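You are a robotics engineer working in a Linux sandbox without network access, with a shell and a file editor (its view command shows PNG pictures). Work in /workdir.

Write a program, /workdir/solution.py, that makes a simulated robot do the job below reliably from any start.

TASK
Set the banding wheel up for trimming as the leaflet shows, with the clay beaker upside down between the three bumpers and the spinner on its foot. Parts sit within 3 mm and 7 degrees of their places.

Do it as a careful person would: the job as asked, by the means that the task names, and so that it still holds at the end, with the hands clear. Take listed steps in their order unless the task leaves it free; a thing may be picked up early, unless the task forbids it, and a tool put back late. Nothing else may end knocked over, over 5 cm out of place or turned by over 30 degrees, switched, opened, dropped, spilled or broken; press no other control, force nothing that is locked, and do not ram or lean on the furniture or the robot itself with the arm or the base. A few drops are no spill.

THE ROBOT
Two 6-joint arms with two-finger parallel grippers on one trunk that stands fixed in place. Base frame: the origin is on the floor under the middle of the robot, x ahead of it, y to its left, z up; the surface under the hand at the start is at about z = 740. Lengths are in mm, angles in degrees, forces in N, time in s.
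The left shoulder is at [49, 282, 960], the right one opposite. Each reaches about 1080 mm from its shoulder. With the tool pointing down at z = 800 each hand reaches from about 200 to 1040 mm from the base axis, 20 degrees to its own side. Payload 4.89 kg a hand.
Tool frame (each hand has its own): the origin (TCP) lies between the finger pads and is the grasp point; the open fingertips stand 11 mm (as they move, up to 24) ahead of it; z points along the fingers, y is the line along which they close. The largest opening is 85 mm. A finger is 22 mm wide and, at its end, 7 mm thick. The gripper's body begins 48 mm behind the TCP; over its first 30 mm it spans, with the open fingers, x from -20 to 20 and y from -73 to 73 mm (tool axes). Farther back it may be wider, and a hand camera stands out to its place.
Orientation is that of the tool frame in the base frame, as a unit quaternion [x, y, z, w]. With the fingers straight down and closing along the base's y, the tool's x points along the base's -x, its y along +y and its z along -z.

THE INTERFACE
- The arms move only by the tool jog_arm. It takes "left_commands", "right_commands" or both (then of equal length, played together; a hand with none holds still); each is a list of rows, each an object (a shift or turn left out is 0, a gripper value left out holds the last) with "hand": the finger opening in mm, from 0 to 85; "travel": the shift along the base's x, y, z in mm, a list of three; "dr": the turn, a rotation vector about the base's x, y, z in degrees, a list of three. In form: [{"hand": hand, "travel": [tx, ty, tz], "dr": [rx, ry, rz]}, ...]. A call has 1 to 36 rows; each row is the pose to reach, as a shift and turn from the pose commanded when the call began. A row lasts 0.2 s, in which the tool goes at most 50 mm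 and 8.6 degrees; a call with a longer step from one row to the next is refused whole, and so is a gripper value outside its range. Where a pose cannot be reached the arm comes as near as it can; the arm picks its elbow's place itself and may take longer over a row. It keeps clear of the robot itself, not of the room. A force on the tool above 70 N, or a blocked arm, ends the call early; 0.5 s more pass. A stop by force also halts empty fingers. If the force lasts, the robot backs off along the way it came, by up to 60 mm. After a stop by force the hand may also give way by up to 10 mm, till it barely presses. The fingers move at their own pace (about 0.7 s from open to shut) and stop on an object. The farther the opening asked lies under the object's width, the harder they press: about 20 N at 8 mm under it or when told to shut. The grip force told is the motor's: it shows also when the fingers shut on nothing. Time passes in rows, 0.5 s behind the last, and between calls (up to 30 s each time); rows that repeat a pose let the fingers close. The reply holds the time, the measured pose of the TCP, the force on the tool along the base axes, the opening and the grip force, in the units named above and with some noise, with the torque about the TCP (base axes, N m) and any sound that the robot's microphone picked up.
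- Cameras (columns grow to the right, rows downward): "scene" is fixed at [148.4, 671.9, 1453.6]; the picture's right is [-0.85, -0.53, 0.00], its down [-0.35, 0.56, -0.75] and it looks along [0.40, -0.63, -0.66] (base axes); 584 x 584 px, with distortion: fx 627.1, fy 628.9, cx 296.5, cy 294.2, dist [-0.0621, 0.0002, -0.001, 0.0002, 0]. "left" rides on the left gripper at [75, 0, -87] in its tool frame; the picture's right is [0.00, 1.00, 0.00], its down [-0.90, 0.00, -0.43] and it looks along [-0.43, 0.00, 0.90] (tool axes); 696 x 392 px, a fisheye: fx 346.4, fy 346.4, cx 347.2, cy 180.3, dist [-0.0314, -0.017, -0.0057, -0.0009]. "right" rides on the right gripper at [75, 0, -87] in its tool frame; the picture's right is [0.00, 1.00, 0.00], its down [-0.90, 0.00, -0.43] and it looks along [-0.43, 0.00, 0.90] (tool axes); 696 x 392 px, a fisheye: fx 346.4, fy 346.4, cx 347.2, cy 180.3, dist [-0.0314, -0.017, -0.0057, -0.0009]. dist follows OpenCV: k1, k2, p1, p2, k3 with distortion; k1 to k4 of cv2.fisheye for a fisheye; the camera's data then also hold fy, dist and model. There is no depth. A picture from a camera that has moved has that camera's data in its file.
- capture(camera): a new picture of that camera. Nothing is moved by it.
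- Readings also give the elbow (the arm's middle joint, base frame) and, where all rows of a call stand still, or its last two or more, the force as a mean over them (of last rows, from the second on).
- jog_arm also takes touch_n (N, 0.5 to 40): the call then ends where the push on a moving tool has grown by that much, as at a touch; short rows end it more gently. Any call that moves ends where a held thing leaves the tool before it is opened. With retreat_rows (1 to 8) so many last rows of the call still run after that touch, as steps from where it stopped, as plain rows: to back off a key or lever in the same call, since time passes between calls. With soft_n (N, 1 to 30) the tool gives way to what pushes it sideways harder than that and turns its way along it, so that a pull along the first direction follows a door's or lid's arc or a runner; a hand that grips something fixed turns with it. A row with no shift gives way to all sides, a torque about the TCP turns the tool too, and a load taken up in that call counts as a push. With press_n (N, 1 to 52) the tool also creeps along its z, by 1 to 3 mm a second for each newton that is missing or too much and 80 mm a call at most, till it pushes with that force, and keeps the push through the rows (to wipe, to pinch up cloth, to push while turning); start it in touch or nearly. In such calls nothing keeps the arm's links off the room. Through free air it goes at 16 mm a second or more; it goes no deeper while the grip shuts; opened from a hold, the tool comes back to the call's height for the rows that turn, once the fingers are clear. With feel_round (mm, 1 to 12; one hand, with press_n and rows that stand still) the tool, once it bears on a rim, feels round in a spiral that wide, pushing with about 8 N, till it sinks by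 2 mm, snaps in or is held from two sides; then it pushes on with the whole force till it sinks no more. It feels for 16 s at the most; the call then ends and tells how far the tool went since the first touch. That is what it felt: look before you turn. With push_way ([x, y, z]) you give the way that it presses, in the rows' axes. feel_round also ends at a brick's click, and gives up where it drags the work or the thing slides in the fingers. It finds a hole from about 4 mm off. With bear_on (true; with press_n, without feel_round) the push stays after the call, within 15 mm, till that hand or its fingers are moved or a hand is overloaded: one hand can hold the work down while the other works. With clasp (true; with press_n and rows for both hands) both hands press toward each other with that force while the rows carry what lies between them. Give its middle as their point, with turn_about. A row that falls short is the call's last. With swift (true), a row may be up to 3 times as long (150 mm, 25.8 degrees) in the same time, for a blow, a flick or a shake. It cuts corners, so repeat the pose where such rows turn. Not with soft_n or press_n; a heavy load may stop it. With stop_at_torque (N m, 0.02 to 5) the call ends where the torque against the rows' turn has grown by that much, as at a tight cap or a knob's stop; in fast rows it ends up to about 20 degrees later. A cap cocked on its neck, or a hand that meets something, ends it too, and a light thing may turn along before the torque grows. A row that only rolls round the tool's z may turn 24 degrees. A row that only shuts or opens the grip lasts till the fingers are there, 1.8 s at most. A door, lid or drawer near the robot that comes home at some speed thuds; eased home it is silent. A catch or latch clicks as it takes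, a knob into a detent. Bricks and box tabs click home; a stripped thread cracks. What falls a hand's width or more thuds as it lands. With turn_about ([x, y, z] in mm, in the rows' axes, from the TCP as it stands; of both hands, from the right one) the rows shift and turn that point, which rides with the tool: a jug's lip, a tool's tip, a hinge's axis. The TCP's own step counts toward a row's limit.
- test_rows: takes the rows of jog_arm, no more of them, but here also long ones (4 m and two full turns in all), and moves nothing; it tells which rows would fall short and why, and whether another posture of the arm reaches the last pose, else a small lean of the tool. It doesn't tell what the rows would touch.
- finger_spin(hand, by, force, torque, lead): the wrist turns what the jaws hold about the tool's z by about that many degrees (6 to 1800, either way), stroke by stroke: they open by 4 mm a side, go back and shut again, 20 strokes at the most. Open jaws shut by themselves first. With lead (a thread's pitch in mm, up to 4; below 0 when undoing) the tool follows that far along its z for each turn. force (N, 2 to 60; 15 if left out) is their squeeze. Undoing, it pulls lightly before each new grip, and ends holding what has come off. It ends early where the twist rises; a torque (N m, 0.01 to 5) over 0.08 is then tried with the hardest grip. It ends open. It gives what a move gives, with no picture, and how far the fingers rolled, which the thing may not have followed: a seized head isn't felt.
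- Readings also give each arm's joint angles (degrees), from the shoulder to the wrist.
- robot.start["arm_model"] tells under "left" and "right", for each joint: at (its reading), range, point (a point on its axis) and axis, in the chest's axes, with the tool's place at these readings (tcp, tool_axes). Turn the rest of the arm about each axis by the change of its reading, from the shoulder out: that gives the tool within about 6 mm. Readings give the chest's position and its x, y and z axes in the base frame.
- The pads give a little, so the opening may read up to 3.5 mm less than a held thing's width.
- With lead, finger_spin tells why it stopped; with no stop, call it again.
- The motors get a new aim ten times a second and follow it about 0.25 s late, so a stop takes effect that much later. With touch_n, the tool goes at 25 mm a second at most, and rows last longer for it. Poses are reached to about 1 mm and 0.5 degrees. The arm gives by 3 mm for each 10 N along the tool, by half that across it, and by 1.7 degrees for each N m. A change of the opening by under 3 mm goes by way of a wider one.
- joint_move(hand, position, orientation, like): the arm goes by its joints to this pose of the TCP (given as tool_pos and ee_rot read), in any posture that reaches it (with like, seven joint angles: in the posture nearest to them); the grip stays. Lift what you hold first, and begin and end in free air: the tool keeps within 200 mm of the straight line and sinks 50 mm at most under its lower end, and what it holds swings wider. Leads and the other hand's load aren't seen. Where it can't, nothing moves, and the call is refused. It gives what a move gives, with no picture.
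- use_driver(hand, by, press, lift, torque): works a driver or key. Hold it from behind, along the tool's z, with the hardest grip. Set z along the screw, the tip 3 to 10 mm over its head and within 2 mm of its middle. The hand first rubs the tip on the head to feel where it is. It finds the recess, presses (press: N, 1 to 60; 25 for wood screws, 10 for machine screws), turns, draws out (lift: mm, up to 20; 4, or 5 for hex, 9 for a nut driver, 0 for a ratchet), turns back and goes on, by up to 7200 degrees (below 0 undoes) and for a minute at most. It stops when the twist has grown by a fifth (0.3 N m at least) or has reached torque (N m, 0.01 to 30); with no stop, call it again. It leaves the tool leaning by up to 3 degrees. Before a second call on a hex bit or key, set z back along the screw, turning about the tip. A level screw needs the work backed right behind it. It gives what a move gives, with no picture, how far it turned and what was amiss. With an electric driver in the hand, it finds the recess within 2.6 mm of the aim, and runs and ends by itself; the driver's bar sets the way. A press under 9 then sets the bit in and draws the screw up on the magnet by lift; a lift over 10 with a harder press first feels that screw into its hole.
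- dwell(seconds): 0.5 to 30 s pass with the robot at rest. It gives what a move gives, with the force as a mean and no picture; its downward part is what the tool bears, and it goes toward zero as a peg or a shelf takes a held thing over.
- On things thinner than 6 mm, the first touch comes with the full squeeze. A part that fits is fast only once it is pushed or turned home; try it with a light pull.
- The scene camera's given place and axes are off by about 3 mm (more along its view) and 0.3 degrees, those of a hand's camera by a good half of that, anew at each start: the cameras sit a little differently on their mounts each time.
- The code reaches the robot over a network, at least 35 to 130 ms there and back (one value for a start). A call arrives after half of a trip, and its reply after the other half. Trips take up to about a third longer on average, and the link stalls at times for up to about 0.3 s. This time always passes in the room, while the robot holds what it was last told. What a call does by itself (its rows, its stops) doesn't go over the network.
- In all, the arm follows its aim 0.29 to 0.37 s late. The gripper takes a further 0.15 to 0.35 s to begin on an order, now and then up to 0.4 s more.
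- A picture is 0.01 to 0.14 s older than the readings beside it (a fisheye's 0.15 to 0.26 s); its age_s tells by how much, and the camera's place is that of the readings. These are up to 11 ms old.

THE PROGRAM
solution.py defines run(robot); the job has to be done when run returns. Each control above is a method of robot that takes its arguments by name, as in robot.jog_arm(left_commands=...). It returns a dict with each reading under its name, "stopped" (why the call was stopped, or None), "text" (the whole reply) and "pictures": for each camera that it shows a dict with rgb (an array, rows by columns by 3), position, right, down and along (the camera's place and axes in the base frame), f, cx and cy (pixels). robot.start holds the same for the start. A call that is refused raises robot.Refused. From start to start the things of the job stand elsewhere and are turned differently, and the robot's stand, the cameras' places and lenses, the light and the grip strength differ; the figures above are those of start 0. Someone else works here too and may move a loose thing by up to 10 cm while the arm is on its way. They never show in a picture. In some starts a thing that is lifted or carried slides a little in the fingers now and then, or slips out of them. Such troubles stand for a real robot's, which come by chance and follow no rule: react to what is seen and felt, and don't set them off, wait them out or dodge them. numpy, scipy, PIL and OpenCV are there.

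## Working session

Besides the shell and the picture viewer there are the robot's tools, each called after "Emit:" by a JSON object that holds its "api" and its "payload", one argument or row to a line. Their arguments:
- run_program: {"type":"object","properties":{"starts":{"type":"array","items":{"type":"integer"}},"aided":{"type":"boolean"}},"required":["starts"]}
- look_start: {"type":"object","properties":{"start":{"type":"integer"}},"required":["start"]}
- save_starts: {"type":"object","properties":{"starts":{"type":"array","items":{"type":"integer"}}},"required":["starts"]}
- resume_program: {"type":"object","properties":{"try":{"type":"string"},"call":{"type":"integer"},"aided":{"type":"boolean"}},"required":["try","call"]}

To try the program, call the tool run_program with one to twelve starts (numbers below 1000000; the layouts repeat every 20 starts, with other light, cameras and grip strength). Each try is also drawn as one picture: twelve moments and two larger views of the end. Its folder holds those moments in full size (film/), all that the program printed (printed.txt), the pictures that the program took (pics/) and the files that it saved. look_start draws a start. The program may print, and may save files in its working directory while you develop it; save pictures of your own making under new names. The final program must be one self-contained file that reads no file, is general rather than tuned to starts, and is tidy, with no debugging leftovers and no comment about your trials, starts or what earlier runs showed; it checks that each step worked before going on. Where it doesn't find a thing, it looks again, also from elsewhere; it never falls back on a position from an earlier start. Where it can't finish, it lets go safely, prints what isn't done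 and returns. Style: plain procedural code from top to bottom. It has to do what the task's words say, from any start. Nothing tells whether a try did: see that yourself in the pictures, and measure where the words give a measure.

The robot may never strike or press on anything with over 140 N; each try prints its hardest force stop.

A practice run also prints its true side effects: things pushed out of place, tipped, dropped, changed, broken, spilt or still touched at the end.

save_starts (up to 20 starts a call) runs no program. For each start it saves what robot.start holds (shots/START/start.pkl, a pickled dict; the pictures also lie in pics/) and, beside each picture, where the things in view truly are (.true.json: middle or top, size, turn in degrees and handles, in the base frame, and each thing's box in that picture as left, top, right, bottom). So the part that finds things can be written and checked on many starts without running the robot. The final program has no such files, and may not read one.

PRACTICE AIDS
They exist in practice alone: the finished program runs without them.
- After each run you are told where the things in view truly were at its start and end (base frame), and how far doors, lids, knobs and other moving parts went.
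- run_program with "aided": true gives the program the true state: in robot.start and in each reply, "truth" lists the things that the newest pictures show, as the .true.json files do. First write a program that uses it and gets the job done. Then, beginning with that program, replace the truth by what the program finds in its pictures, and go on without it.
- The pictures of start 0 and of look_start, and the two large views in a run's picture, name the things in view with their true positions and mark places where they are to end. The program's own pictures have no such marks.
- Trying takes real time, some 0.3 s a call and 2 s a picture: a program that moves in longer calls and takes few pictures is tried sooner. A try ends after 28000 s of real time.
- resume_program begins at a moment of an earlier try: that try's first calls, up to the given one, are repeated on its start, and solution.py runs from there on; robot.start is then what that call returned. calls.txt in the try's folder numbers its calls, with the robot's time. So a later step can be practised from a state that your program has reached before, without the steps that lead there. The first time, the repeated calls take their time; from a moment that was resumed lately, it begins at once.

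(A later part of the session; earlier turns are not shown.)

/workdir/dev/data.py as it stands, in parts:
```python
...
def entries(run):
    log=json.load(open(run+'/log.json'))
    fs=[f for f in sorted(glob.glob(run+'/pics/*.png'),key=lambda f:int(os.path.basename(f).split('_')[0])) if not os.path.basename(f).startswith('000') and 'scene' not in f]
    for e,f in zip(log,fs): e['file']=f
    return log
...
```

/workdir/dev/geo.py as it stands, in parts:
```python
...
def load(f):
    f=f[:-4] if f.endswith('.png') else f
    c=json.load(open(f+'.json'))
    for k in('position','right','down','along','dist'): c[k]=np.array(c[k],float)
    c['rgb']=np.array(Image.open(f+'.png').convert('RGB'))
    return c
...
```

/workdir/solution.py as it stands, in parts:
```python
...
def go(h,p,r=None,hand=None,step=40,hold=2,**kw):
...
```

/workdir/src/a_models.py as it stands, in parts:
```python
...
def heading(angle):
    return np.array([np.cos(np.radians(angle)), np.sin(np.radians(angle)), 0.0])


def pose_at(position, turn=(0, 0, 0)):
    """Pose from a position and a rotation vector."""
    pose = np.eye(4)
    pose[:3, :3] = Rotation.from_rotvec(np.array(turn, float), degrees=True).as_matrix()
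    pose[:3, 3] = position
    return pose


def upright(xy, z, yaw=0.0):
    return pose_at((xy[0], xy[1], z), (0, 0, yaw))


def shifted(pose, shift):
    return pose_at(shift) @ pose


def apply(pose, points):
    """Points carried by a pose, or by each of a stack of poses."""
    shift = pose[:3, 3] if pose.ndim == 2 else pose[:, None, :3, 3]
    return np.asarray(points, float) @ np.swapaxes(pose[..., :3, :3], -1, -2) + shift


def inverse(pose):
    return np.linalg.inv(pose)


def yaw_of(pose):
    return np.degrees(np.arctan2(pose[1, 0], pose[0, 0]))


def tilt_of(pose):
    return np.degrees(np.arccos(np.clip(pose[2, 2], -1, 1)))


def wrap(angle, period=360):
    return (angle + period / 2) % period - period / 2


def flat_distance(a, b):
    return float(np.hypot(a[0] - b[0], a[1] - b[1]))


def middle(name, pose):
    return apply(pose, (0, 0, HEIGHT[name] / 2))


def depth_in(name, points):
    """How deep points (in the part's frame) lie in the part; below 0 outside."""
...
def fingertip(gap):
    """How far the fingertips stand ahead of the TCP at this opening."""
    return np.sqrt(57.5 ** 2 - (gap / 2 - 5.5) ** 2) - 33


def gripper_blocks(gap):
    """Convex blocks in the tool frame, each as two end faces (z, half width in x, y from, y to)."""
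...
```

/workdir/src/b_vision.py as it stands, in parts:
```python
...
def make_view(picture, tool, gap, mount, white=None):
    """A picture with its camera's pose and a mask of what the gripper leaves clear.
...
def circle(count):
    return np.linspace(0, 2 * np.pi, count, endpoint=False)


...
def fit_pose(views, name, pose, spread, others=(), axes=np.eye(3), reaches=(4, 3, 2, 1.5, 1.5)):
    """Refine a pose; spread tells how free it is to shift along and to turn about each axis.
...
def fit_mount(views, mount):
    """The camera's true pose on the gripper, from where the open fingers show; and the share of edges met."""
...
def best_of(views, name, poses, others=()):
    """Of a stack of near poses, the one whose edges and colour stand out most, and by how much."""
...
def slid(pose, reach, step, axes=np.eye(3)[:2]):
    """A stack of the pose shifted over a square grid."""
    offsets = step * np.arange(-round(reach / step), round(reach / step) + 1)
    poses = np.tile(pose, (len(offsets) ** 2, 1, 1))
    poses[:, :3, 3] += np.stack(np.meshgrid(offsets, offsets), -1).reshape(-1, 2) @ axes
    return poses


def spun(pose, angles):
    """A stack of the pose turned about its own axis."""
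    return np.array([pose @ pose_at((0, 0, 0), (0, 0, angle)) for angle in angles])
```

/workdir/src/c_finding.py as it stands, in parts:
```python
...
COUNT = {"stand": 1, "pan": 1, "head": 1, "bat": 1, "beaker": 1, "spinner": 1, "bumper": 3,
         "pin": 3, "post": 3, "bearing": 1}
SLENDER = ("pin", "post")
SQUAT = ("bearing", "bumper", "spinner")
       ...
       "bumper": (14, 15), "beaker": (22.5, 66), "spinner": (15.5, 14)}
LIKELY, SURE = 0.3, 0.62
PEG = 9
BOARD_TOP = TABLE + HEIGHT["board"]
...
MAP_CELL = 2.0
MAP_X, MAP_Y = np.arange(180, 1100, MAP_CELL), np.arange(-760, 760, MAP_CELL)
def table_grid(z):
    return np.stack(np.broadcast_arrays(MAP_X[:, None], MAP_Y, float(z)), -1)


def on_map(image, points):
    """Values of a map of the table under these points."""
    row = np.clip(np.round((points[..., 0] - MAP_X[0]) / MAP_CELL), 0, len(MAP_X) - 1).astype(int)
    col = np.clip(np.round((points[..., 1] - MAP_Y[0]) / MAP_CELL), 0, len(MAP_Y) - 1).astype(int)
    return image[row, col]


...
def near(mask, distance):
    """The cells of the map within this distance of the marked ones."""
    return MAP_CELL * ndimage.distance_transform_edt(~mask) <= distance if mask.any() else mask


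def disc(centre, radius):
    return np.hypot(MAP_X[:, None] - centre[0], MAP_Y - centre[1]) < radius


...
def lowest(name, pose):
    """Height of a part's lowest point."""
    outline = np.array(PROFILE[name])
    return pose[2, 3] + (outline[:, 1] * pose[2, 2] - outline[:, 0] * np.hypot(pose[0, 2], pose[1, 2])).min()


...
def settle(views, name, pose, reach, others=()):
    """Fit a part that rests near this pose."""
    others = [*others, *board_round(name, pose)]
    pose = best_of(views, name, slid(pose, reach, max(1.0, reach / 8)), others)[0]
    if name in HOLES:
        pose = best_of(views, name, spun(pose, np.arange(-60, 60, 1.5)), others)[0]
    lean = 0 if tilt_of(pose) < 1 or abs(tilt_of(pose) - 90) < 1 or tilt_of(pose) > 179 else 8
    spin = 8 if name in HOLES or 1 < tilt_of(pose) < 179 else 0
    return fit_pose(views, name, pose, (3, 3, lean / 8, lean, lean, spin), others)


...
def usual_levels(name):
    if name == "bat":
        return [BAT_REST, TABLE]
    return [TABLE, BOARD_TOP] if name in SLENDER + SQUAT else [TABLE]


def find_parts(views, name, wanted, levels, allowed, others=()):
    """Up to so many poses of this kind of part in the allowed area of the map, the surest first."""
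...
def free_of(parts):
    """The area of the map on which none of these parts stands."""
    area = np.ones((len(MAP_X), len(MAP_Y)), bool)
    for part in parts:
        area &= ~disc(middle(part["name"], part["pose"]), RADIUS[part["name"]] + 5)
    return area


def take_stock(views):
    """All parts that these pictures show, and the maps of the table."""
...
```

```bash
cd /workdir; cat > src/d_motion.py <<'E'
# ---------------------------------------------------------------- moving and looking

SHOULDER = {"left": np.array([49.0, 282.0, 960.0]), "right": np.array([49.0, -282.0, 960.0])}
SIDE = {"left": 1, "right": -1}
DOWN = pose_at((0, 0, 0), (0, 180, 0))
WIDE_OPEN = 85
LOOKOUT = TABLE + 310


def tool_at(position, yaw=0.0, pitch=0.0):
    """A tool pose; with a pitch the fingers lean toward the yaw's heading, away from the camera."""
    return pose_at(position, (0, 0, yaw)) @ pose_at((0, 0, 0), (0, -pitch, 0)) @ DOWN


def tool_of(job, hand):
    pose = pose_at(job["state"][hand + "_tool_pos"])
    pose[:3, :3] = Rotation.from_quat(job["state"][hand + "_ee_rot"]).as_matrix()
    return pose


def gap_of(job, hand):
    return job["state"][hand + "_finger_gap"]


def bearing_of(hand, point):
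    """The direction in which a point lies from the shoulder."""
    return np.degrees(np.arctan2(point[1] - SHOULDER[hand][1], point[0] - SHOULDER[hand][0]))


def roll_of(hand, tool):
    """How far the wrist is rolled from its middle in this pose."""
    wrist = apply(tool, (0, 0, -242))
    return wrap(np.degrees(np.arctan2(-tool[0, 1], tool[1, 1])) - bearing_of(hand, wrist))


def between(hand, start, goal, step):
    """Poses from one to another in steps that a row allows, rolling the wrist the way that it can go."""
    yaws = [roll_of(hand, pose) + bearing_of(hand, apply(pose, (0, 0, -242))) for pose in (start, goal)]
    first, last = [Rotation.from_euler("z", -yaw, degrees=True) * Rotation.from_matrix(pose[:3, :3])
                   for yaw, pose in zip(yaws, (start, goal))]
    lean, shift = (last * first.inv()).as_rotvec(degrees=True), goal[:3, 3] - start[:3, 3]
    count = int(max(np.linalg.norm(shift) / step, np.hypot(np.linalg.norm(lean), yaws[1] - yaws[0]) / 7.5)) + 1
    return [pose_at(start[:3, 3] + t * shift, (0, 0, yaws[0] + t * (yaws[1] - yaws[0]))) @
            pose_at((0, 0, 0), t * lean) @ pose_at((0, 0, 0), first.as_rotvec(degrees=True))
            for t in np.arange(1, count + 1) / count]


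def rows_to(start, poses):
    return [{"travel": (pose[:3, 3] - start[:3, 3]).tolist(),
             "dr": Rotation.from_matrix(pose[:3, :3] @ start[:3, :3].T).as_rotvec(degrees=True).tolist()}
            for pose in poses]


def move(job, hand, goals, opening=None, step=42, rest=2, touch=None):
    """Take the tool through these poses.  With touch (N) it stops at a push; returns whether it did."""
    path = [tool_of(job, hand)]
    for goal in goals:
        path += between(hand, path[-1], goal, step)
    path = path[1:]
    while path:
        count = len(path) if len(path) <= 22 else 18
        poses, path = path[:count], path[count:]
        rows = rows_to(tool_of(job, hand), poses + poses[-1:] * (2 if path else rest))
        if opening is not None:
            rows = [dict(row, hand=opening) for row in rows]
        options = {"touch_n": touch} if touch else {}
        job["state"] = job["robot"].jog_arm(**{hand + "_commands": rows}, **options)
        check_hold(job, hand)
        if job["state"]["stopped"] and touch:
            return True
        if job["state"]["stopped"] or np.linalg.norm((tool_of(job, hand) - poses[-1])[:3, 3]) > 7:
            raise RuntimeError(f"the {hand} hand did not get where it was sent: {job['state']['stopped']}")
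    return False


def check_hold(job, hand):
    hold = job["hold"]
    if hold and hold["hand"] == hand and gap_of(job, hand) < hold["gap"] - 3:
        part = hold["part"]
        part["pose"], part["score"], job["hold"] = tool_of(job, hand) @ hold["pose"], 0.0, None
        raise RuntimeError(f"the {part['name']} slipped out of the fingers")


def set_fingers(job, hand, opening):
    job["state"] = job["robot"].jog_arm(**{hand + "_commands": [{"hand": opening}] * 3})


def in_reach(job, hand, goal):
    start = tool_of(job, hand)
    reply = job["robot"].test_rows(**{hand + "_commands": rows_to(start, between(hand, start, goal, 400))})
    return "fall short" not in reply["text"]


def snapshot(job, hand):
    return job["robot"].capture(camera=hand)["pictures"][hand], tool_of(job, hand), gap_of(job, hand)


def look(job, hand):
    return make_view(*snapshot(job, hand), job["mount"][hand], job["white"][hand])


# ---------------------------------------------------------------- keeping clear of things

def gripper_points(opening):
    """Points on the gripper, its wrist and its camera, in the tool frame."""
    points = []
    for first, last in gripper_blocks(opening) + [[(-62, 32, -28, 28), (-120, 32, -28, 28)]]:
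        for z, x, a, b in np.linspace(first, last, 5):
            points += [(px, py, z) for px in np.linspace(-x, x, 4) for py in np.linspace(a, b, 2 + int(abs(b - a) / 12))]
    points = np.array(points)
    points[-5 * 4 * 6:, 0] += 70
    return np.vstack([points] + [arc(45, z, circle(16))[:, :3] for z in (-85, -130, -180)])


def wrist_points(hand, tool):
    """Points on the underside of the arm's wrist."""
    wrist = apply(tool, (0, 0, -242))
    across = heading(bearing_of(hand, wrist) + 90)
    inward = np.cross(across, tool[:3, 2])
    joint = wrist + 100 * inward / np.linalg.norm(inward)
    return np.vstack([arc(50, centre[2] - 55, circle(12), centre)[:, :3] for centre in (wrist, joint, joint - 127 * across)])


def room_from_tall(job, points):
    """Tall things are known by their foot; the leaflet leans back from it."""
    return on_map(job["maps"]["from tall"], points) + 0.25 * (points[:, 2] - TABLE) + 100 * (points[:, 2] > TABLE + 300)


def clearance(job, hand, tool, opening, parts):
    """How much room (20 at most) the hand has as it comes down to this pose among these parts."""
    points = np.vstack([apply(tool, gripper_points(opening)), wrist_points(hand, tool)])
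    room = min(20, room_from_tall(job, points).min(), 10 * (points[:, 2].min() - TABLE))
    low = points[points[:, 2] < BOARD_TOP + 0.5]
    if len(low):
        room = min(room, on_map(job["maps"]["from board"], low).min())
    points = np.vstack([points + lift * UP for lift in (0, 20, 40, 60)])
    for part in parts:
        close = points[np.linalg.norm(points - middle(part["name"], part["pose"]), axis=1) < RADIUS[part["name"]] + 50]
        if len(close):
            room = min(room, -depth_in(part["name"], apply(inverse(part["pose"]), close)).max())
    return room


def awkwardness(job, hand, tool, opening, parts):
    """The cost of a tool pose: little room, a far rolled or leaning wrist, a long reach."""
    roll, reach = abs(roll_of(hand, tool)), flat_distance(apply(tool, (0, 0, -242)), SHOULDER[hand])
    if roll > 160 or not 230 < reach < 935:
        return np.inf
    room = clearance(job, hand, tool, opening, parts)
    lean = 180 - tilt_of(tool)
    return max(0, 15 - room) + 4 * max(0, 3 - room) + 0.03 * roll + 0.4 * lean + 0.1 * max(0, reach - 840)


def travel(job, hand, goal, opening=None):
    """Go to a pose over the top of everything on the way, with the other hand out of the way."""
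    if job["hand"] != hand:
        park(job)
        job["hand"] = hand
    start, hold = tool_of(job, hand), job["hold"]
    body = gripper_points(WIDE_OPEN if opening == WIDE_OPEN else gap_of(job, hand))
    if hold:
        name = hold["part"]["name"]
        body = np.vstack([body] + [apply(hold["pose"], arc(r, z, circle(16))[:, :3]) for r, z in PROFILE[name]])
    routes = []
    for back in (0, 60, 120):
        corners = [shifted(pose, (-back * (pose[0, 3] > 600), 0, 0)) for pose in (start, goal)]
        poses = [start] + between(hand, start, corners[0], 15) + between(hand, *corners, 15) + between(hand, corners[1], goal, 15)
        swept = np.array([apply(pose, body) - pose[2, 3] * UP for pose in poses]).reshape(-1, 3)
        height = BOARD_TOP + 30 - swept[:, 2].min()
        for part in job["parts"]:
            centre = middle(part["name"], part["pose"])
            over = np.hypot(*(swept - centre).T[:2]) < RADIUS[part["name"]] + 35
            if over.any() and not (hold and part is hold["part"]):
                height = max(height, 2 * centre[2] - lowest(part["name"], part["pose"]) + 14 - swept[over, 2].min())
        height = max(height, min(start[2, 3], goal[2, 3]))
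        routes.append((min(10, room_from_tall(job, swept + height * UP).min()) - 0.02 * back, height, corners, back))
    _, height, corners, back = max(routes, key=lambda route: route[0])
    poses = [start, *corners, goal] if back else [start, goal]
    goals = [shifted(pose, max(0, height - pose[2, 3]) * UP) for pose in poses]
    if opening is not None and start[2, 3] < height - 20:
        move(job, hand, goals[:1], rest=0)
        goals = goals[1:]
    move(job, hand, goals + [goal], opening, step=32 if hold else 45)


def park(job):
    """Bring the hand that worked last up and out to its own side."""
    hand = job["hand"]
    if hand:
        travel(job, hand, tool_at((430, 520 * SIDE[hand], LOOKOUT)), None if job["hold"] else WIDE_OPEN)
        job["hand"] = None
E
cat > src/e_looking.py <<'E'
# ---------------------------------------------------------------- keeping track of the parts

def but(job, part):
    return [other for other in job["parts"] if other is not part]


def screens(job, part):
    """The parts near this one that may hide some of it."""
    centre = middle(part["name"], part["pose"])
    return [(other["name"], other["pose"]) for other in but(job, part) if other["score"] > 0 and
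            flat_distance(centre, other["pose"][:3, 3]) < RADIUS[part["name"]] + RADIUS[other["name"]] + 50]


def sweep(job, columns, rows):
    """Pictures of the whole table, from a grid of places; the first sweep also calibrates the cameras."""
    views = []
    for hand in sorted(SIDE, key=lambda hand: hand != job["hand"]):
        shots = []
        for y, xs in zip(columns, (rows, rows[::-1])):
            for x in xs:
                goal = tool_at((x, y * SIDE[hand] - 45, LOOKOUT))
                if job["maps"]:
                    travel(job, hand, goal, WIDE_OPEN)
                else:
                    move(job, hand, [goal], WIDE_OPEN, step=48)
                shots.append(snapshot(job, hand))
        move(job, hand, [tool_at((430, 520 * SIDE[hand], LOOKOUT))], step=48, rest=0)
        job["hand"] = None
        if hand not in job["white"]:
            calibrate(job, hand, shots)
        views += [make_view(*shot, job["mount"][hand]) for shot in shots]
    return views


def calibrate(job, hand, shots):
    picture = job["robot"].start["pictures"][hand]
    camera = np.eye(4)
    camera[:3] = np.array([picture[key] for key in ("right", "down", "along", "position")]).T
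    given = inverse(tool_of({"state": job["robot"].start}, hand)) @ camera
    views = [make_view(*shot, given) for shot in shots]
    job["mount"][hand], share = fit_mount(views, given)
    job["white"][hand] = np.median([view["white"] for view in views], 0)
    if share < 0.5:
        raise RuntimeError(f"the {hand} camera does not show its fingers where they should be")


def survey(job):
    """Find the parts and map the table, with a second sweep from other places if some are missing."""
    move(job, "left", [tool_at((430, 520, LOOKOUT))], WIDE_OPEN, step=48, rest=0)
    job["hand"] = "right"
    views = sweep(job, (135, 400), (380, 590, 790))
    parts, maps = take_stock(views)
    set_maps(job, maps)
    job["parts"] = parts
    if len(parts) < sum(COUNT.values()):
        fresh = sweep(job, (50, 280), (330, 520, 740))
        job["parts"] = max(take_stock(fresh)[0], take_stock(views + fresh)[0], parts, key=len)
    for name, wanted in COUNT.items():
        missing = wanted - sum(part["name"] == name for part in job["parts"])
        job["parts"] += [{"name": name, "pose": upright((600, 0), TABLE), "score": 0.0} for _ in range(missing)]
    for part in job["parts"]:
        part["done"] = part["name"] == "stand"


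def set_maps(job, maps):
    job["maps"] = maps
    for key in ("tall", "board"):
        outside = ndimage.distance_transform_edt(~maps[key]) if maps[key].any() else 1000
        maps["from " + key] = MAP_CELL * (outside - ndimage.distance_transform_edt(maps[key]))


def hand_for(job, point):
    return min(SIDE, key=lambda hand: flat_distance(point, SHOULDER[hand]) - 60 * (hand == job["hand"]))


def look_at(job, hand, point, height, yaws):
    """Pictures of a place from this high above it, one for each roll of the wrist."""
    views = []
    for yaw in yaws:
        way = heading(bearing_of(hand, point) + yaw)
        position = point + (75 - 0.33 * height) * way + (height - 87) * UP
        excess = max(0, flat_distance(position, SHOULDER[hand]) - 850, 50 - on_map(job["maps"]["from tall"], position))
        position = position - min(excess, 120) * heading(bearing_of(hand, point))
        travel(job, hand, tool_at(position, bearing_of(hand, point) + yaw), WIDE_OPEN)
        views.append(look(job, hand))
    return views


def spot(job, part, views, centre, radius):
    """Look for a loose part in these pictures, on the table or on the wheel; returns whether it is there."""
    name, known = part["name"], [other for other in but(job, part) if other["score"] > 0]
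    area = disc(centre, radius) & ~near(job["maps"]["tall"], 4)
    found = find_parts(views, name, 1, usual_levels(name), area & free_of(known))
    wheel = [other for other in known if other["done"]]
    if name in SLENDER + SQUAT and not any(score > SURE for _, score in found):
        area &= free_of([other for other in known if other["name"] == name])
        for base in wheel:
            if base["name"] in FLOORS and (area & ~free_of([base])).any():
                level = base["pose"][2, 3] + FLOORS[base["name"]]
                found += find_parts(views, name, 1, [level], area & ~free_of([base]),
                                    [(other["name"], other["pose"]) for other in wheel])
    found = [entry for entry in found if entry[1] > FOUND]
    if found:
        part["pose"], part["score"] = max(found, key=lambda entry: entry[1])
    return bool(found)


def search(job, part):
    """Find a part anew: close by, then round its last place, then on the whole table."""
    centre = middle(part["name"], part["pose"]) * (1, 1, 0) + TABLE * UP
    hand = hand_for(job, centre)
    part["score"] = 0.0
    if not spot(job, part, look_at(job, hand, centre, 330, (-50, 0, 50)), centre, 190):
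        for columns, rows in (((135, 400), (380, 590, 790)), ((50, 280), (330, 520, 740))):
            if spot(job, part, sweep(job, columns, rows), centre, 2000):
                break
        else:
            raise RuntimeError(f"the {part['name']} is nowhere to be seen")


def inspect(job, part):
    """Make sure how a part rests, from close by and from two sides."""
    for _ in range(2):
        if part["score"] == 0:
            search(job, part)
        centre = middle(part["name"], part["pose"])
        views = look_at(job, hand_for(job, centre), centre, 190 + RADIUS[part["name"]], (-45, 45))
        if spot(job, part, views, centre, 25):
            return
        part["score"] = 0.0
    raise RuntimeError(f"the {part['name']} cannot be made out from close by")


def confirm(job, part, view, reach):
    """Bring a part's pose up to date from a picture; returns whether it is still about where it was."""
    pose, score = settle([view], part["name"], part["pose"], reach, screens(job, part))
    if score > FOUND:
        part["pose"], part["score"] = pose, score
    return score > FOUND
E
cat > src/f_handling.py <<'E'
# ---------------------------------------------------------------- picking up

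# How a part is gripped from above: (width between the pads, opening, fingertips above its foot).
GRIP = {"pan": (43, 62, 11), "bearing": (32, 50, 3), "head": (53.5, 63, 20), "pin": (12, 30, 12),
        "bat": (59.5, 77, 1), "post": (14, 32, 12), "bumper": (28, 46, 3), "beaker": (56, 76, 42),
        "spinner": (31, 48, 5.5)}
# Parts gripped off their middle: (distance from the axis, its angle to the closing line's normal, yaws).
OFF_CENTRE = {"head": (12, 0, (0, 120, 240)), "bat": (47.7, 90, range(0, 360, 15))}


def with_corner_at(point, yaw, pitch, width):
    """The tool pose in which the lowest edge of the shut fingertips lies at this point."""
    tool = tool_at(point, yaw, pitch)
    return shifted(tool, -tool[:3, :3] @ (11 * np.sign(pitch), 0, fingertip(width)))


def grasps(part, tipping):
    """Tool poses in which a part may be gripped as it rests; with tipping, so that it can be stood up."""
    name, pose = part["name"], part["pose"]
    width, _, rise = GRIP[name]
    foot, options = pose[:3, 3], []
    if name in OFF_CENTRE:
        distance, angle, yaws = OFF_CENTRE[name]
        for yaw in yaws:
            point = foot + distance * heading(yaw_of(pose) + yaw) + rise * UP
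            options += [with_corner_at(point, yaw_of(pose) + yaw + angle + flip, 0, width) for flip in (0, 180)]
    elif tilt_of(pose) < 10:
        for yaw in range(0, 360, 15):
            for pitch in (0,) if name == "pan" else (0, -20):
                point = foot + rise * UP - 4 * np.sign(pitch) * heading(yaw)
                options.append(with_corner_at(point, yaw, pitch, width))
    else:
        footward = np.degrees(np.arctan2(-pose[1, 2], -pose[0, 2]))
        if name in SLENDER and tipping:
            for yaw, pitch in ((footward, 35), (footward + 180, -55)):
                point = apply(pose, (0, 0, 3 + 22 * np.cos(np.radians(pitch))))
                options.append(with_corner_at((*point[:2], lowest(name, pose) + 1.5), yaw, pitch, width))
        else:
            point = apply(pose, (0, 0, 16)) if name in SLENDER else middle(name, pose)
            for z in (max(point[2] - 6, lowest(name, pose) + 1.5), point[2] - 0.2):
                options += [with_corner_at((*point[:2], z), footward + flip, 0, width) for flip in (0, 180)]
            options = options[:2] if name in SLENDER else options
    return options


def rated_grasps(job, part, tipping, parts):
    """(cost, hand, number in the list of grasps), the best first."""
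    opening = GRIP[part["name"]][1]
    rated = []
    for hand in SIDE:
        detour = 0.03 * max(0, -SIDE[hand] * part["pose"][1, 3]) + 4 * (hand != job["hand"])
        for number, tool in enumerate(grasps(part, tipping)):
            rated.append((awkwardness(job, hand, tool, opening, parts) + detour, hand, number))
    return sorted(entry for entry in rated if entry[0] < np.inf)


def align(job, hand, goal, point, tolerance):
    """Shift the tool until a point of it lies, seen from above, where it does in the goal pose."""
    for _ in range(4):
        tool = tool_of(job, hand)
        miss = apply(goal, point) - apply(tool, point)
        if np.hypot(*miss[:2]) < tolerance and abs(miss[2]) < 1:
            break
        move(job, hand, [shifted(tool, miss)], rest=1)


def pick(job, part, tipping=False):
    """Grip a part and lift it clear."""
    name = part["name"]
    width, opening, _ = GRIP[name]
    options = rated_grasps(job, part, tipping, but(job, part))
    if not options or options[0][0] > HOPELESS:
        raise RuntimeError(f"there is no room to grip the {name}")
    _, hand, number = options[0]
    grasp = grasps(part, tipping)[number]
    top = 2 * middle(name, part["pose"])[2] - lowest(name, part["pose"])
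    lift = (top + 18 - apply(grasp, gripper_points(opening))[:, 2].min()) * UP
    travel(job, hand, shifted(grasp, lift), opening)
    for reach in (9, 3):
        if not confirm(job, part, look(job, hand), reach):
            part["score"] = 0.0
            raise RuntimeError(f"the {name} is not where it was")
        grasp = min(grasps(part, tipping), key=lambda tool: np.linalg.norm((tool - grasp) * (100, 100, 100, 1)))
        if flat_distance(grasp[:3, 3], tool_of(job, hand)[:3, 3]) < 2:
            break
        move(job, hand, [shifted(grasp, lift)])
    if move(job, hand, [grasp], step=5, touch=6) and tool_of(job, hand)[2, 3] > grasp[2, 3] + 2.5:
        part["score"] = 0.0
        raise RuntimeError(f"the fingers met something on their way down to the {name}")
    if confirm(job, part, look(job, hand), 2):
        grasp = min(grasps(part, tipping), key=lambda tool: np.linalg.norm((tool - grasp) * (100, 100, 100, 1)))
    align(job, hand, grasp, (0, 0, 20), 0.6)
    set_fingers(job, hand, width - 8 if name == "beaker" else 0)
    if not width - 4 < gap_of(job, hand) < width + 3:
        part["score"] = 0.0
        raise RuntimeError(f"the fingers did not close on the {name}")
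    held = inverse(tool_of(job, hand)) @ part["pose"]
    if name not in OFF_CENTRE:
        held = shifted(held, (0, -middle(name, held)[1], 0))
    job["hold"] = {"hand": hand, "part": part, "pose": held, "gap": gap_of(job, hand)}
    move(job, hand, [shifted(tool_of(job, hand), 24 * UP)], step=8, rest=0)
    track(job, look(job, hand))


def track(job, view):
    """Bring the held part's pose in the fingers up to date from a picture."""
    hold, tool = job["hold"], view["tool"]
    part, axes = hold["part"], view["tool"][:3, :3]
    name, pose = part["name"], tool @ hold["pose"]
    spin = 1 if name in HOLES else 0
    kept, kept_score = fit_pose([view], name, pose, (0.5, 0.5, 0.1, 0.3, 0.5, spin), axes=axes)
    tried = []
    for pitch in range(-24, 25, 6):
        turned = tool @ pose_at((0, 0, 18), (0, pitch, 0)) @ pose_at((0, 0, -18)) @ hold["pose"]
        tried.append(best_of([view], name, slid(turned, 9, 1, axes.T[[0, 2]] * ((0.5,), (1,)))))
    loose, loose_score = fit_pose([view], name, max(tried, key=lambda entry: entry[1])[0], (1, 0.5, 2, 1, 4, 2 * spin), axes=axes)
    part["pose"], part["score"] = (loose, loose_score) if loose_score > kept_score + 0.1 else (kept, kept_score)
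    hold["pose"] = inverse(tool) @ part["pose"]


# ---------------------------------------------------------------- putting down

def best_seat(job, seats):
    """Of these poses for the held part, the one that suits the hand best."""
    hold = job["hold"]
    opening = GRIP[hold["part"]["name"]][1]
    costs = [awkwardness(job, hold["hand"], seat @ inverse(hold["pose"]), opening, but(job, hold["part"])) for seat in seats]
    return seats[int(np.argmin(costs))], min(costs)


def open_spots(job, part, hand, margin):
    """Places on the bare table with this much room round the part, the nearest to it first."""
    name = part["name"]
    stand = next(other for other in job["parts"] if other["name"] == "stand")
    area = ~near(~job["maps"]["bare"] | ~free_of(but(job, part)), RADIUS[name] + margin)
    area &= ~disc(stand["pose"][:3, 3], RADIUS["pan"] + RADIUS[name] + 55) & (job["maps"]["from tall"] > RADIUS[name] + 60)
    area &= disc(SHOULDER[hand], 800) & ~disc(SHOULDER[hand], 300) & (MAP_X[:, None] > 300)
    places = table_grid(TABLE)[::10, ::10][area[::10, ::10]]
    return places[np.linalg.norm(places - part["pose"][:3, 3], axis=1).argsort()]


def let_go(job):
    """Open the fingers and draw them straight up."""
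    hold, job["hold"] = job["hold"], None
    hand, part = hold["hand"], hold["part"]
    tool = tool_of(job, hand)
    part["pose"] = tool @ hold["pose"]
    set_fingers(job, hand, GRIP[part["name"]][1])
    move(job, hand, [shifted(tool, 20 * UP)], step=7, rest=0)
    move(job, hand, [shifted(tool, 55 * UP)], opening=GRIP[part["name"]][1])


def set_down(job, lying=False):
    """Put the held part on a free spot of the table: upright, or lying crosswise to the arm."""
    hold = job["hold"]
    hand, part = hold["hand"], hold["part"]
    name, options = part["name"], []
    for margin in (70, 45, 25) if lying else (40, 20):
        for place in open_spots(job, part, hand, margin)[::3][:8]:
            if lying:
                seats = [pose_at(place + RADIUS[name] * UP, 90 * heading(bearing_of(hand, place) + flip)) for flip in (0, 180)]
                seats = [pose for seat in seats for pose in spun(seat, range(0, 360, 5))]
                seats = [seat for seat in seats if tilt_of(seat @ inverse(hold["pose"])) > 177]
            else:
                seats = [upright(place, TABLE, yaw) for yaw in range(0, 360, 20)]
            options.append(best_seat(job, seats))
    if not options:
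        raise RuntimeError(f"there is no free spot for the {name}")
    seat, _ = min(options, key=lambda entry: round(entry[1] / 4))
    travel(job, hand, shifted(seat @ inverse(hold["pose"]), 25 * UP))
    track(job, look(job, hand))
    tool = seat @ inverse(hold["pose"])
    move(job, hand, [shifted(tool, 10 * UP)], rest=1)
    if not move(job, hand, [shifted(tool, -9 * UP)], step=1.5, touch=2.5):
        raise RuntimeError(f"the {name} did not reach the table")
    let_go(job)
    part["pose"] = seat
    if not confirm(job, part, look(job, hand), 5):
        inspect(job, part)


def make_ready(job, part):
    """See to it that a part is found and stands upright."""
    for _ in range(4):
        if part["score"] < (SURE if tilt_of(part["pose"]) > 10 else FOUND):
            inspect(job, part)
        if tilt_of(part["pose"]) < 10:
            return
        options = rated_grasps(job, part, True, but(job, part))
        tipping = part["name"] not in SLENDER or bool(options and options[0][0] < 32)
        pick(job, part, tipping)
        set_down(job, lying=not tipping)
    raise RuntimeError(f"the {part['name']} does not stay upright")


# ---------------------------------------------------------------- building up the wheel

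# Where a part goes: (its base, distance from the base's axis, first angle, height of its foot, depth of the fit).
SEATS = {"pan": ("stand", 0, 0, 20, 63), "bearing": ("stand", 0, 0, 50, 33), "head": ("stand", 0, 0, 62, 21),
         "pin": ("head", PIN_CIRCLE, 0, 23, 9), "bat": ("head", 0, 0, 32, 16),
         "post": ("bat", POST_CIRCLE, 60, 1, 9), "bumper": ("bat", POST_CIRCLE, 60, 24, 20),
         "beaker": ("bat", 0, 0, 10, 34), "spinner": ("beaker", 0, 0, 62, 4)}
BULKY = ("pan", "head", "bat")


def mounted(job, name):
    return [part for part in job["parts"] if part["name"] == name and part["done"]]


def free_seats(job, name):
    """The poses that a part of this kind may take on the wheel."""
    base, distance, angle, height, _ = SEATS[name]
    base_pose = mounted(job, base)[0]["pose"]
    seats = []
    for third in THIRDS if distance else (0,):
        foot = apply(base_pose, distance * heading(angle + third) + height * UP)
        if all(flat_distance(foot, other["pose"][:3, 3]) > 20 for other in mounted(job, name)):
            yaws = THIRDS if name == "bat" else range(0, 360, 15)
            seats += [upright(foot, foot[2], yaw_of(base_pose) + yaw) for yaw in yaws]
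    return seats


def nearest(poses, pose):
    return min(poses, key=lambda other: np.linalg.norm((other - pose) * (20, 20, 20, 1)))


def insert(job):
    """Bring the held part into its seat; it is let go only once it has sunk in."""
    hold = job["hold"]
    hand, part = hold["hand"], hold["part"]
    name = part["name"]
    base, depth = mounted(job, SEATS[name][0])[0], SEATS[name][4]
    seat, _ = best_seat(job, free_seats(job, name))
    travel(job, hand, shifted(seat, (depth + 16) * UP) @ inverse(hold["pose"]))
    for attempt in range(5):
        view = look(job, hand)
        track(job, view)
        if name not in BULKY and not confirm(job, base, view, 3):
            raise RuntimeError(f"the {base['name']} is not where it was")
        seat = nearest(free_seats(job, name), seat)
        aim = shifted(seat, 0.7 * (attempt > 1) * heading(120 * attempt)) @ inverse(hold["pose"])
        move(job, hand, [shifted(aim, (depth + 3) * UP)], step=8)
        align(job, hand, shifted(aim, (depth + 3) * UP), hold["pose"][:3, 3], 0.25)
        for force in (4, 10):
            tool = tool_of(job, hand)
            above = (tool @ hold["pose"])[2, 3] - seat[2, 3]
            touched = move(job, hand, [shifted(tool, -(above + 4) * UP)], step=2.5, touch=force)
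            above = (tool_of(job, hand) @ hold["pose"])[2, 3] - seat[2, 3]
            if above < 1.5 or above > depth - 0.8:
                break
        if touched and above < 1.5:
            let_go(job)
            part["pose"] = seat
            return
        move(job, hand, [shifted(tool_of(job, hand), (depth + 16 - above) * UP)], step=8)
    raise RuntimeError(f"the {name} does not go into its seat")


def fit_part(job, name):
    """One step of the leaflet: fetch a part of this kind, seat it and see that it sits there."""
    loose = [part for part in job["parts"] if part["name"] == name and not part["done"]]
    base = mounted(job, SEATS[name][0])[0]
    part = min(loose, key=lambda part: (part["score"] == 0, hand_for(job, part["pose"][:3, 3]) != job["hand"],
                                        flat_distance(part["pose"][:3, 3], base["pose"][:3, 3])))
    make_ready(job, part)
    if name == "pan":
        clear_round_stand(job)
    if name in BULKY or base["score"] == 0:
        centre = middle(base["name"], base["pose"])
        view = look_at(job, hand_for(job, part["pose"][:3, 3]), centre, 200, (0,))[0]
        if not confirm(job, base, view, 6):
            inspect(job, base)
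    pick(job, part)
    insert(job)
    seat = part["pose"]
    view = look(job, job["hand"])
    if not confirm(job, part, view, 3) or flat_distance(part["pose"][:3, 3], seat[:3, 3]) > 3:
        part["score"] = 0.0
        raise RuntimeError(f"the {name} does not show in its seat")
    part["done"] = True


def clear_round_stand(job):
    """Move away what would be under the pan, or out of the fingers' reach beside the wheel."""
    stand = mounted(job, "stand")[0]
    inspect(job, stand)
    wheel = [{"name": name, "pose": shifted(stand["pose"], rise * UP)} for name, rise in (("pan", 20), ("head", 62), ("bat", 100))]
    for part in job["parts"]:
        name = part["name"]
        if part["done"] or name == "pan" or part["score"] == 0:
            continue
        make_ready(job, part)
        distance = flat_distance(part["pose"][:3, 3], stand["pose"][:3, 3])
        if distance > RADIUS["pan"] + RADIUS[name] + 70:
            continue
        later = wheel[:1] if name in ("bearing", "head") else wheel
        now, then = [rated_grasps(job, part, False, but(job, part) + more)[0][0] for more in ([], later)]
        if distance < RADIUS["pan"] + RADIUS[name] + 3 or then > max(now + 3, 20):
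            pick(job, part)
            set_down(job)


def recover(job):
    """After a mishap: put down what is held, and lift the hand clear."""
    hand = job["hand"]
    if hand:
        tool = tool_of(job, hand)
        if not job["hold"] and gap_of(job, hand) < 25:
            set_fingers(job, hand, 30)
        move(job, hand, [shifted(tool, np.clip(TABLE + 200 - tool[2, 3], 1, 70) * UP)], step=12)
    if job["hold"]:
        set_down(job)


STEPS = ["pan", "bearing", "head"] + ["pin"] * 3 + ["bat"] + ["post"] * 3 + ["bumper"] * 3 + ["beaker", "spinner"]


def run(robot):
    job = {"robot": robot, "state": robot.start, "mount": {}, "white": {}, "maps": None, "parts": [],
           "hand": None, "hold": None}
    steps, setbacks = list(STEPS), 0
    survey(job)
    while steps and setbacks < 6:
        try:
            if setbacks:
                recover(job)
            fit_part(job, steps[0])
            steps, setbacks = steps[1:], 0
        except (RuntimeError, robot.Refused) as trouble:
            print("Trying again:", trouble)
            setbacks += 1
    if steps:
        recover(job)
    park(job)
    print("Not done: " + ", ".join(steps) if steps else "The wheel is set up.")
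E
python3 - <<'E'
s=open('/workdir/src/c_finding.py').read()
s=s.replace("LIKELY, SURE = 0.3, 0.62\n","LIKELY, FOUND, SURE = 0.3, 0.42, 0.62\nHOPELESS = 70\nFLOORS = {\"pan\": 3, \"head\": 32, \"bat\": 10}\n")
s=s.replace("np.arange(-60, 60, 1.5)","np.arange(-60, 60, 1.5)")
open('/workdir/src/c_finding.py','w').write(s)
E
cat > dev/tail.py <<'E'


# ======== development wrapper (not part of the final program)
import json as _json, time as _time, traceback as _tb, sys as _sys
cv2.setNumThreads(1)
_D={'log':[],'truth':None,'depth':0,'job':None}
_N={'wheel stand':'stand','splash pan':'pan','thrust bearing':'bearing','banding wheel head':'head','wheel bat':'bat','bat pin':'pin','centring post':'post','rubber bumper':'bumper','clay beaker':'beaker','trimming spinner':'spinner'}
_out=open('trace.txt','w')
def _p(*a):
    j=_D['job']; print('%6.1f'%(j['state']['clock'] if j else 0),' '*_D['depth'],*a,file=_out,flush=True)
def _r(x,n=1): return np.round(np.asarray(x,float),n).tolist()
def _err(part):
    T=[t for t in _D['truth'] or [] if _N.get(t['name'])==part['name']]
    m=middle(part['name'],part['pose']); s='%s@%s t%.0f s%.2f'%(part['name'],_r(m),tilt_of(part['pose']),part['score'])
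    if T:
        t=min(T,key=lambda t:np.linalg.norm(m-t['centre'])); s+=' ERR%s T%s'%(_r(m-t['centre']),t['tilt'])
        if part['name'] in HOLES: s+=' dyaw%.1f'%wrap(yaw_of(part['pose'])-t['yaw']-90,120)
    return s
def snapshot(job,hand):
    r=job['robot'].capture(camera=hand); _D['truth']=r.get('truth'); st=job['state']
    f=_sys._getframe(1); tag=f.f_code.co_name; tag='survey' if tag=='sweep' else f.f_back.f_code.co_name
    e=dict(tag=tag,hand=hand,pos=st[hand+'_tool_pos'],quat=st[hand+'_ee_rot'],gap=st[hand+'_finger_gap'],truth=r.get('truth'),clock=st['clock'],
           parts=[(p['name'],_r(p['pose'],5),p['score'],p.get('done')) for p in job['parts']])
    if job['hold']: e['held']=[i for i,p in enumerate(job['parts']) if p is job['hold']['part']][0]; e['heldpose']=_r(job['hold']['pose'],5)
    if hand in job['white']: e['mount']=_r(job['mount'][hand],6); e['white']=_r(job['white'][hand],2)
    _D['log'].append(e); _D['n']=len(_D['log'])-1
    with open('log.jsonl','a') as o: o.write(_json.dumps(e)+'\n')
    return r['pictures'][hand],tool_of(job,hand),gap_of(job,hand)
def _wrap(name,before=None,after=None):
    f=globals()[name]
    def g(*a,**k):
        if before: _p(name,before(*a,**k))
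        _D['depth']+=1
        try: r=f(*a,**k)
        except Exception as e:
            if _D.get('exc') is not e: _D['exc']=e; _p('!!',name,repr(e))
            raise
        finally: _D['depth']-=1
        if after:
            s=after(r,*a,**k)
            if s: _p(name+':',s)
        return r
    globals()[name]=g
def _mv(r,job,hand,goals,opening=None,step=42,rest=2,touch=None):
    st=job['state']
    if touch or st['stopped']:
        h=job['hold']; t=tool_of(job,hand)
        return 'touch=%s -> %s at %s foot %s F%s gap %s %s'%(touch,r,_r(t[:3,3]),_r((t@h['pose'])[:3,3],2) if h else '',st[hand+'_contact_force'],st[hand+'_finger_gap'],(st['stopped'] or '')[:60])
_wrap('move',None,_mv)
_wrap('travel',lambda job,hand,goal,opening=None:'%s %s roll %.0f lean %.0f'%(hand,_r(goal[:3,3],0),roll_of(hand,goal),180-tilt_of(goal)))
_wrap('fit_part',lambda job,name:'======== '+name+' cpu %.0f'%_time.process_time())
for _n in ('pick','inspect','search'): _wrap(_n,lambda job,part,*a:_err(part),lambda r,job,part,*a:_err(part))
for _n in ('set_down','insert','recover','let_go'): _wrap(_n,lambda *a,**k:str(k or ''))
_wrap('confirm',None,lambda r,job,part,view,reach:'#%d %s '%(_D['n'],r)+_err(part))
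_wrap('spot',None,lambda r,job,part,*a:'#%d %s '%(_D['n'],r)+_err(part))
_wrap('track',None,lambda r,job,view:'#%d '%_D['n']+_err(job['hold']['part'])+' in hand %s axis %s gap %s'%(_r(job['hold']['pose'][:3,3],2),_r(np.degrees(job['hold']['pose'][:2,2])),gap_of(job,job['hold']['hand'])))
_wrap('align',None,lambda r,job,hand,goal,point,tol:str(_r(apply(goal,point)-apply(tool_of(job,hand),point),2))+' aim '+str(_r(apply(goal,point),2)))
_wrap('rated_grasps',None,lambda r,job,part,*a:part['name']+' '+str([(round(float(c),1),h[0],n) for c,h,n in r[:2]]))
def _sv(job): _D['job']=job; return ''
_wrap('survey',_sv,lambda r,job:'\n'+'\n'.join('      '+_err(p) for p in job['parts']))
_run=run
def run(robot):
    try: _run(robot)
    except Exception:
        _p(_tb.format_exc()); print(_tb.format_exc()[-600:])
E
cat > dev/build.py <<'E'
import glob,sys
s='\n\n'.join(open(f).read() for f in sorted(glob.glob('/workdir/src/*.py')))
if 'final' not in sys.argv:
    s+=open('/workdir/dev/tail.py').read()
    for a in sys.argv[1:]: s+='\n'+a+'\n'
compile(s,'solution.py','exec'); open('/workdir/solution.py','w').write(s); print(len(s.splitlines()),'lines')
E
python3 - <<'E'
s=open('/workdir/dev/data.py').read()
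s=s.replace("    log=json.load(open(run+'/log.json'))","    log=json.load(open(run+'/log.json')) if os.path.exists(run+'/log.json') else [json.loads(l) for l in open(run+'/log.jsonl')]")
open('/workdir/dev/data.py','w').write(s)
E
python3 dev/build.py; ls runs/007_start4 | head -20
```

```text
1385 lines
calls.txt
film
film.png
pics
printed.txt
solution.py
```

Emit:
{"api": "run_program", "payload": {
  "starts": [0,4],
  "aided": true
}}

```text
start 0: the program ran to its end; ended at 16 s after 12 calls; force stops 0; side effects: none; picture: runs/012_start0/film.png
truly, at the start (base frame, mm): wheel stand middle [563.0, -33.0, 781.0], turned -97.0 degrees; splash pan middle [358.0, 119.0, 768.0], turned -179.0 degrees; thrust bearing middle [689.0, -409.0, 746.0], turned -60.0 degrees; banding wheel head middle [343.0, -128.0, 756.0], turned 168.0 degrees; wheel bat middle [476.0, -400.0, 763.0], turned -73.0 degrees; bat pin middle [690.0, -180.0, 758.0], turned -90.0 degrees; centring post middle [784.0, -266.0, 761.0], turned 36.0 degrees; rubber bumper middle [729.0, -16.0, 748.0], turned -137.0 degrees; bat pin middle [704.0, -65.0, 752.0], turned 172.0 degrees; centring post middle [821.0, -316.0, 761.0], turned 159.0 degrees; rubber bumper middle [743.0, 319.0, 748.0], turned 149.0 degrees; bat pin middle [690.0, -250.0, 758.0], turned -90.0 degrees; centring post middle [739.0, -129.0, 761.0], turned -66.0 degrees; rubber bumper middle [624.0, 326.0, 748.0], turned -88.0 degrees; clay beaker middle [558.0, 367.0, 773.0], turned -77.0 degrees; trimming spinner middle [568.0, 267.0, 747.0], turned -132.0 degrees
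truly, at the end (base frame, mm): wheel stand middle [563.0, -33.0, 781.0], turned -97.0 degrees; splash pan middle [358.0, 119.0, 768.0], turned -179.0 degrees; thrust bearing middle [689.0, -409.0, 746.0], turned -60.0 degrees; banding wheel head middle [343.0, -128.0, 756.0], turned 168.0 degrees; wheel bat middle [476.0, -400.0, 763.0], turned -73.0 degrees; bat pin middle [690.0, -180.0, 758.0], turned -90.0 degrees; centring post middle [784.0, -266.0, 761.0], turned 36.0 degrees; rubber bumper middle [729.0, -16.0, 748.0], turned -137.0 degrees; bat pin middle [704.0, -65.0, 752.0], turned 172.0 degrees; centring post middle [821.0, -316.0, 761.0], turned 159.0 degrees; rubber bumper middle [743.0, 319.0, 748.0], turned 149.0 degrees; bat pin middle [690.0, -250.0, 758.0], turned -90.0 degrees; centring post middle [739.0, -129.0, 761.0], turned -66.0 degrees; rubber bumper middle [624.0, 326.0, 748.0], turned -88.0 degrees; clay beaker middle [558.0, 367.0, 773.0], turned -77.0 degrees; trimming spinner middle [568.0, 267.0, 747.0], turned -132.0 degrees
^^^
  File "solution.py", line 1354, in g
    try: r=f(*a,**k)
           ~^^^^^^^^
  File "solution.py", line 895, in survey
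    views = sweep(job, (135, 400), (380, 590, 790))
  File "solution.py", line 869, in sweep
    move(job, hand, [goal], WIDE_OPEN, step=48)
    ~~~~^^^^^^^^^^^^^^^^^^^^^^^^^^^^^^^^^^^^^^^
  File "solution.py", line 1354, in g
    try: r=f(*a,**k)
           ~^^^^^^^^
  File "solution.py", line 723, in move
    raise RuntimeError(f"the {hand} hand did not get where it was sent: {job['state']['stopped']}")
RuntimeError: the right hand did not get where it was sent: None

start 4: the program ran to its end; ended at 345 s after 198 calls; force stops 0; side effects: none; picture: runs/012_start4/film.png
truly, at the start (base frame, mm): wheel stand middle [690.0, -48.0, 781.0], turned -43.0 degrees; splash pan middle [633.0, 180.0, 768.0], turned -96.0 degrees; thrust bearing middle [823.0, -386.0, 746.0], turned -85.0 degrees; banding wheel head middle [579.0, -238.0, 756.0], turned -89.0 degrees; wheel bat middle [625.0, -483.0, 763.0], turned -75.0 degrees; bat pin middle [827.0, -132.0, 758.0], turned -90.0 degrees; centring post middle [827.0, 86.0, 761.0], turned 111.0 degrees; rubber bumper middle [847.0, 8.0, 748.0], turned -90.0 degrees; bat pin middle [827.0, -167.0, 758.0], turned -90.0 degrees; centring post middle [845.0, -30.0, 761.0], turned -74.0 degrees; rubber bumper middle [905.0, 320.0, 748.0], turned -15.0 degrees; bat pin middle [827.0, -202.0, 758.0], turned -90.0 degrees; centring post middle [716.0, -172.0, 761.0], turned -125.0 degrees; rubber bumper middle [850.0, 380.0, 748.0], turned -107.0 degrees; clay beaker middle [578.0, 365.0, 773.0], turned -102.0 degrees; trimming spinner middle [689.0, 359.0, 747.0], turned -62.0 degrees
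truly, at the end (base frame, mm): wheel stand middle [690.0, -48.0, 781.0], turned -43.0 degrees; splash pan middle [690.0, -48.0, 788.0], turned -110.0 degrees; thrust bearing middle [520.0, -21.0, 746.0], turned -46.0 degrees; banding wheel head middle [579.0, -238.0, 756.0], turned -89.0 degrees; wheel bat middle [625.0, -483.0, 763.0], turned -75.0 degrees; bat pin middle [827.0, -132.0, 758.0], turned -90.0 degrees; centring post middle [827.0, 86.0, 761.0], turned 111.0 degrees; rubber bumper middle [847.0, 8.0, 748.0], turned -90.0 degrees; bat pin middle [827.0, -167.0, 758.0], turned -90.0 degrees; centring post middle [845.0, -30.0, 761.0], turned -74.0 degrees; rubber bumper middle [905.0, 320.0, 748.0], turned -15.0 degrees; bat pin middle [827.0, -202.0, 758.0], turned -90.0 degrees; centring post middle [716.0, -172.0, 761.0], turned -125.0 degrees; rubber bumper middle [850.0, 380.0, 748.0], turned -107.0 degrees; clay beaker middle [578.0, 365.0, 773.0], turned -102.0 degrees; trimming spinner middle [689.0, 359.0, 747.0], turned -62.0 degrees
Trying again: the stand is not where it was
Trying again: the stand is not where it was
Trying again: the stand is not where it was
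Trying again: the stand is not where it was
Trying again: the stand is not where it was
Trying again: the stand is not where it was
Not done: bearing, head, pin, pin, pin, bat, post, post, post, bumper, bumper, bumper, beaker, spinner
```

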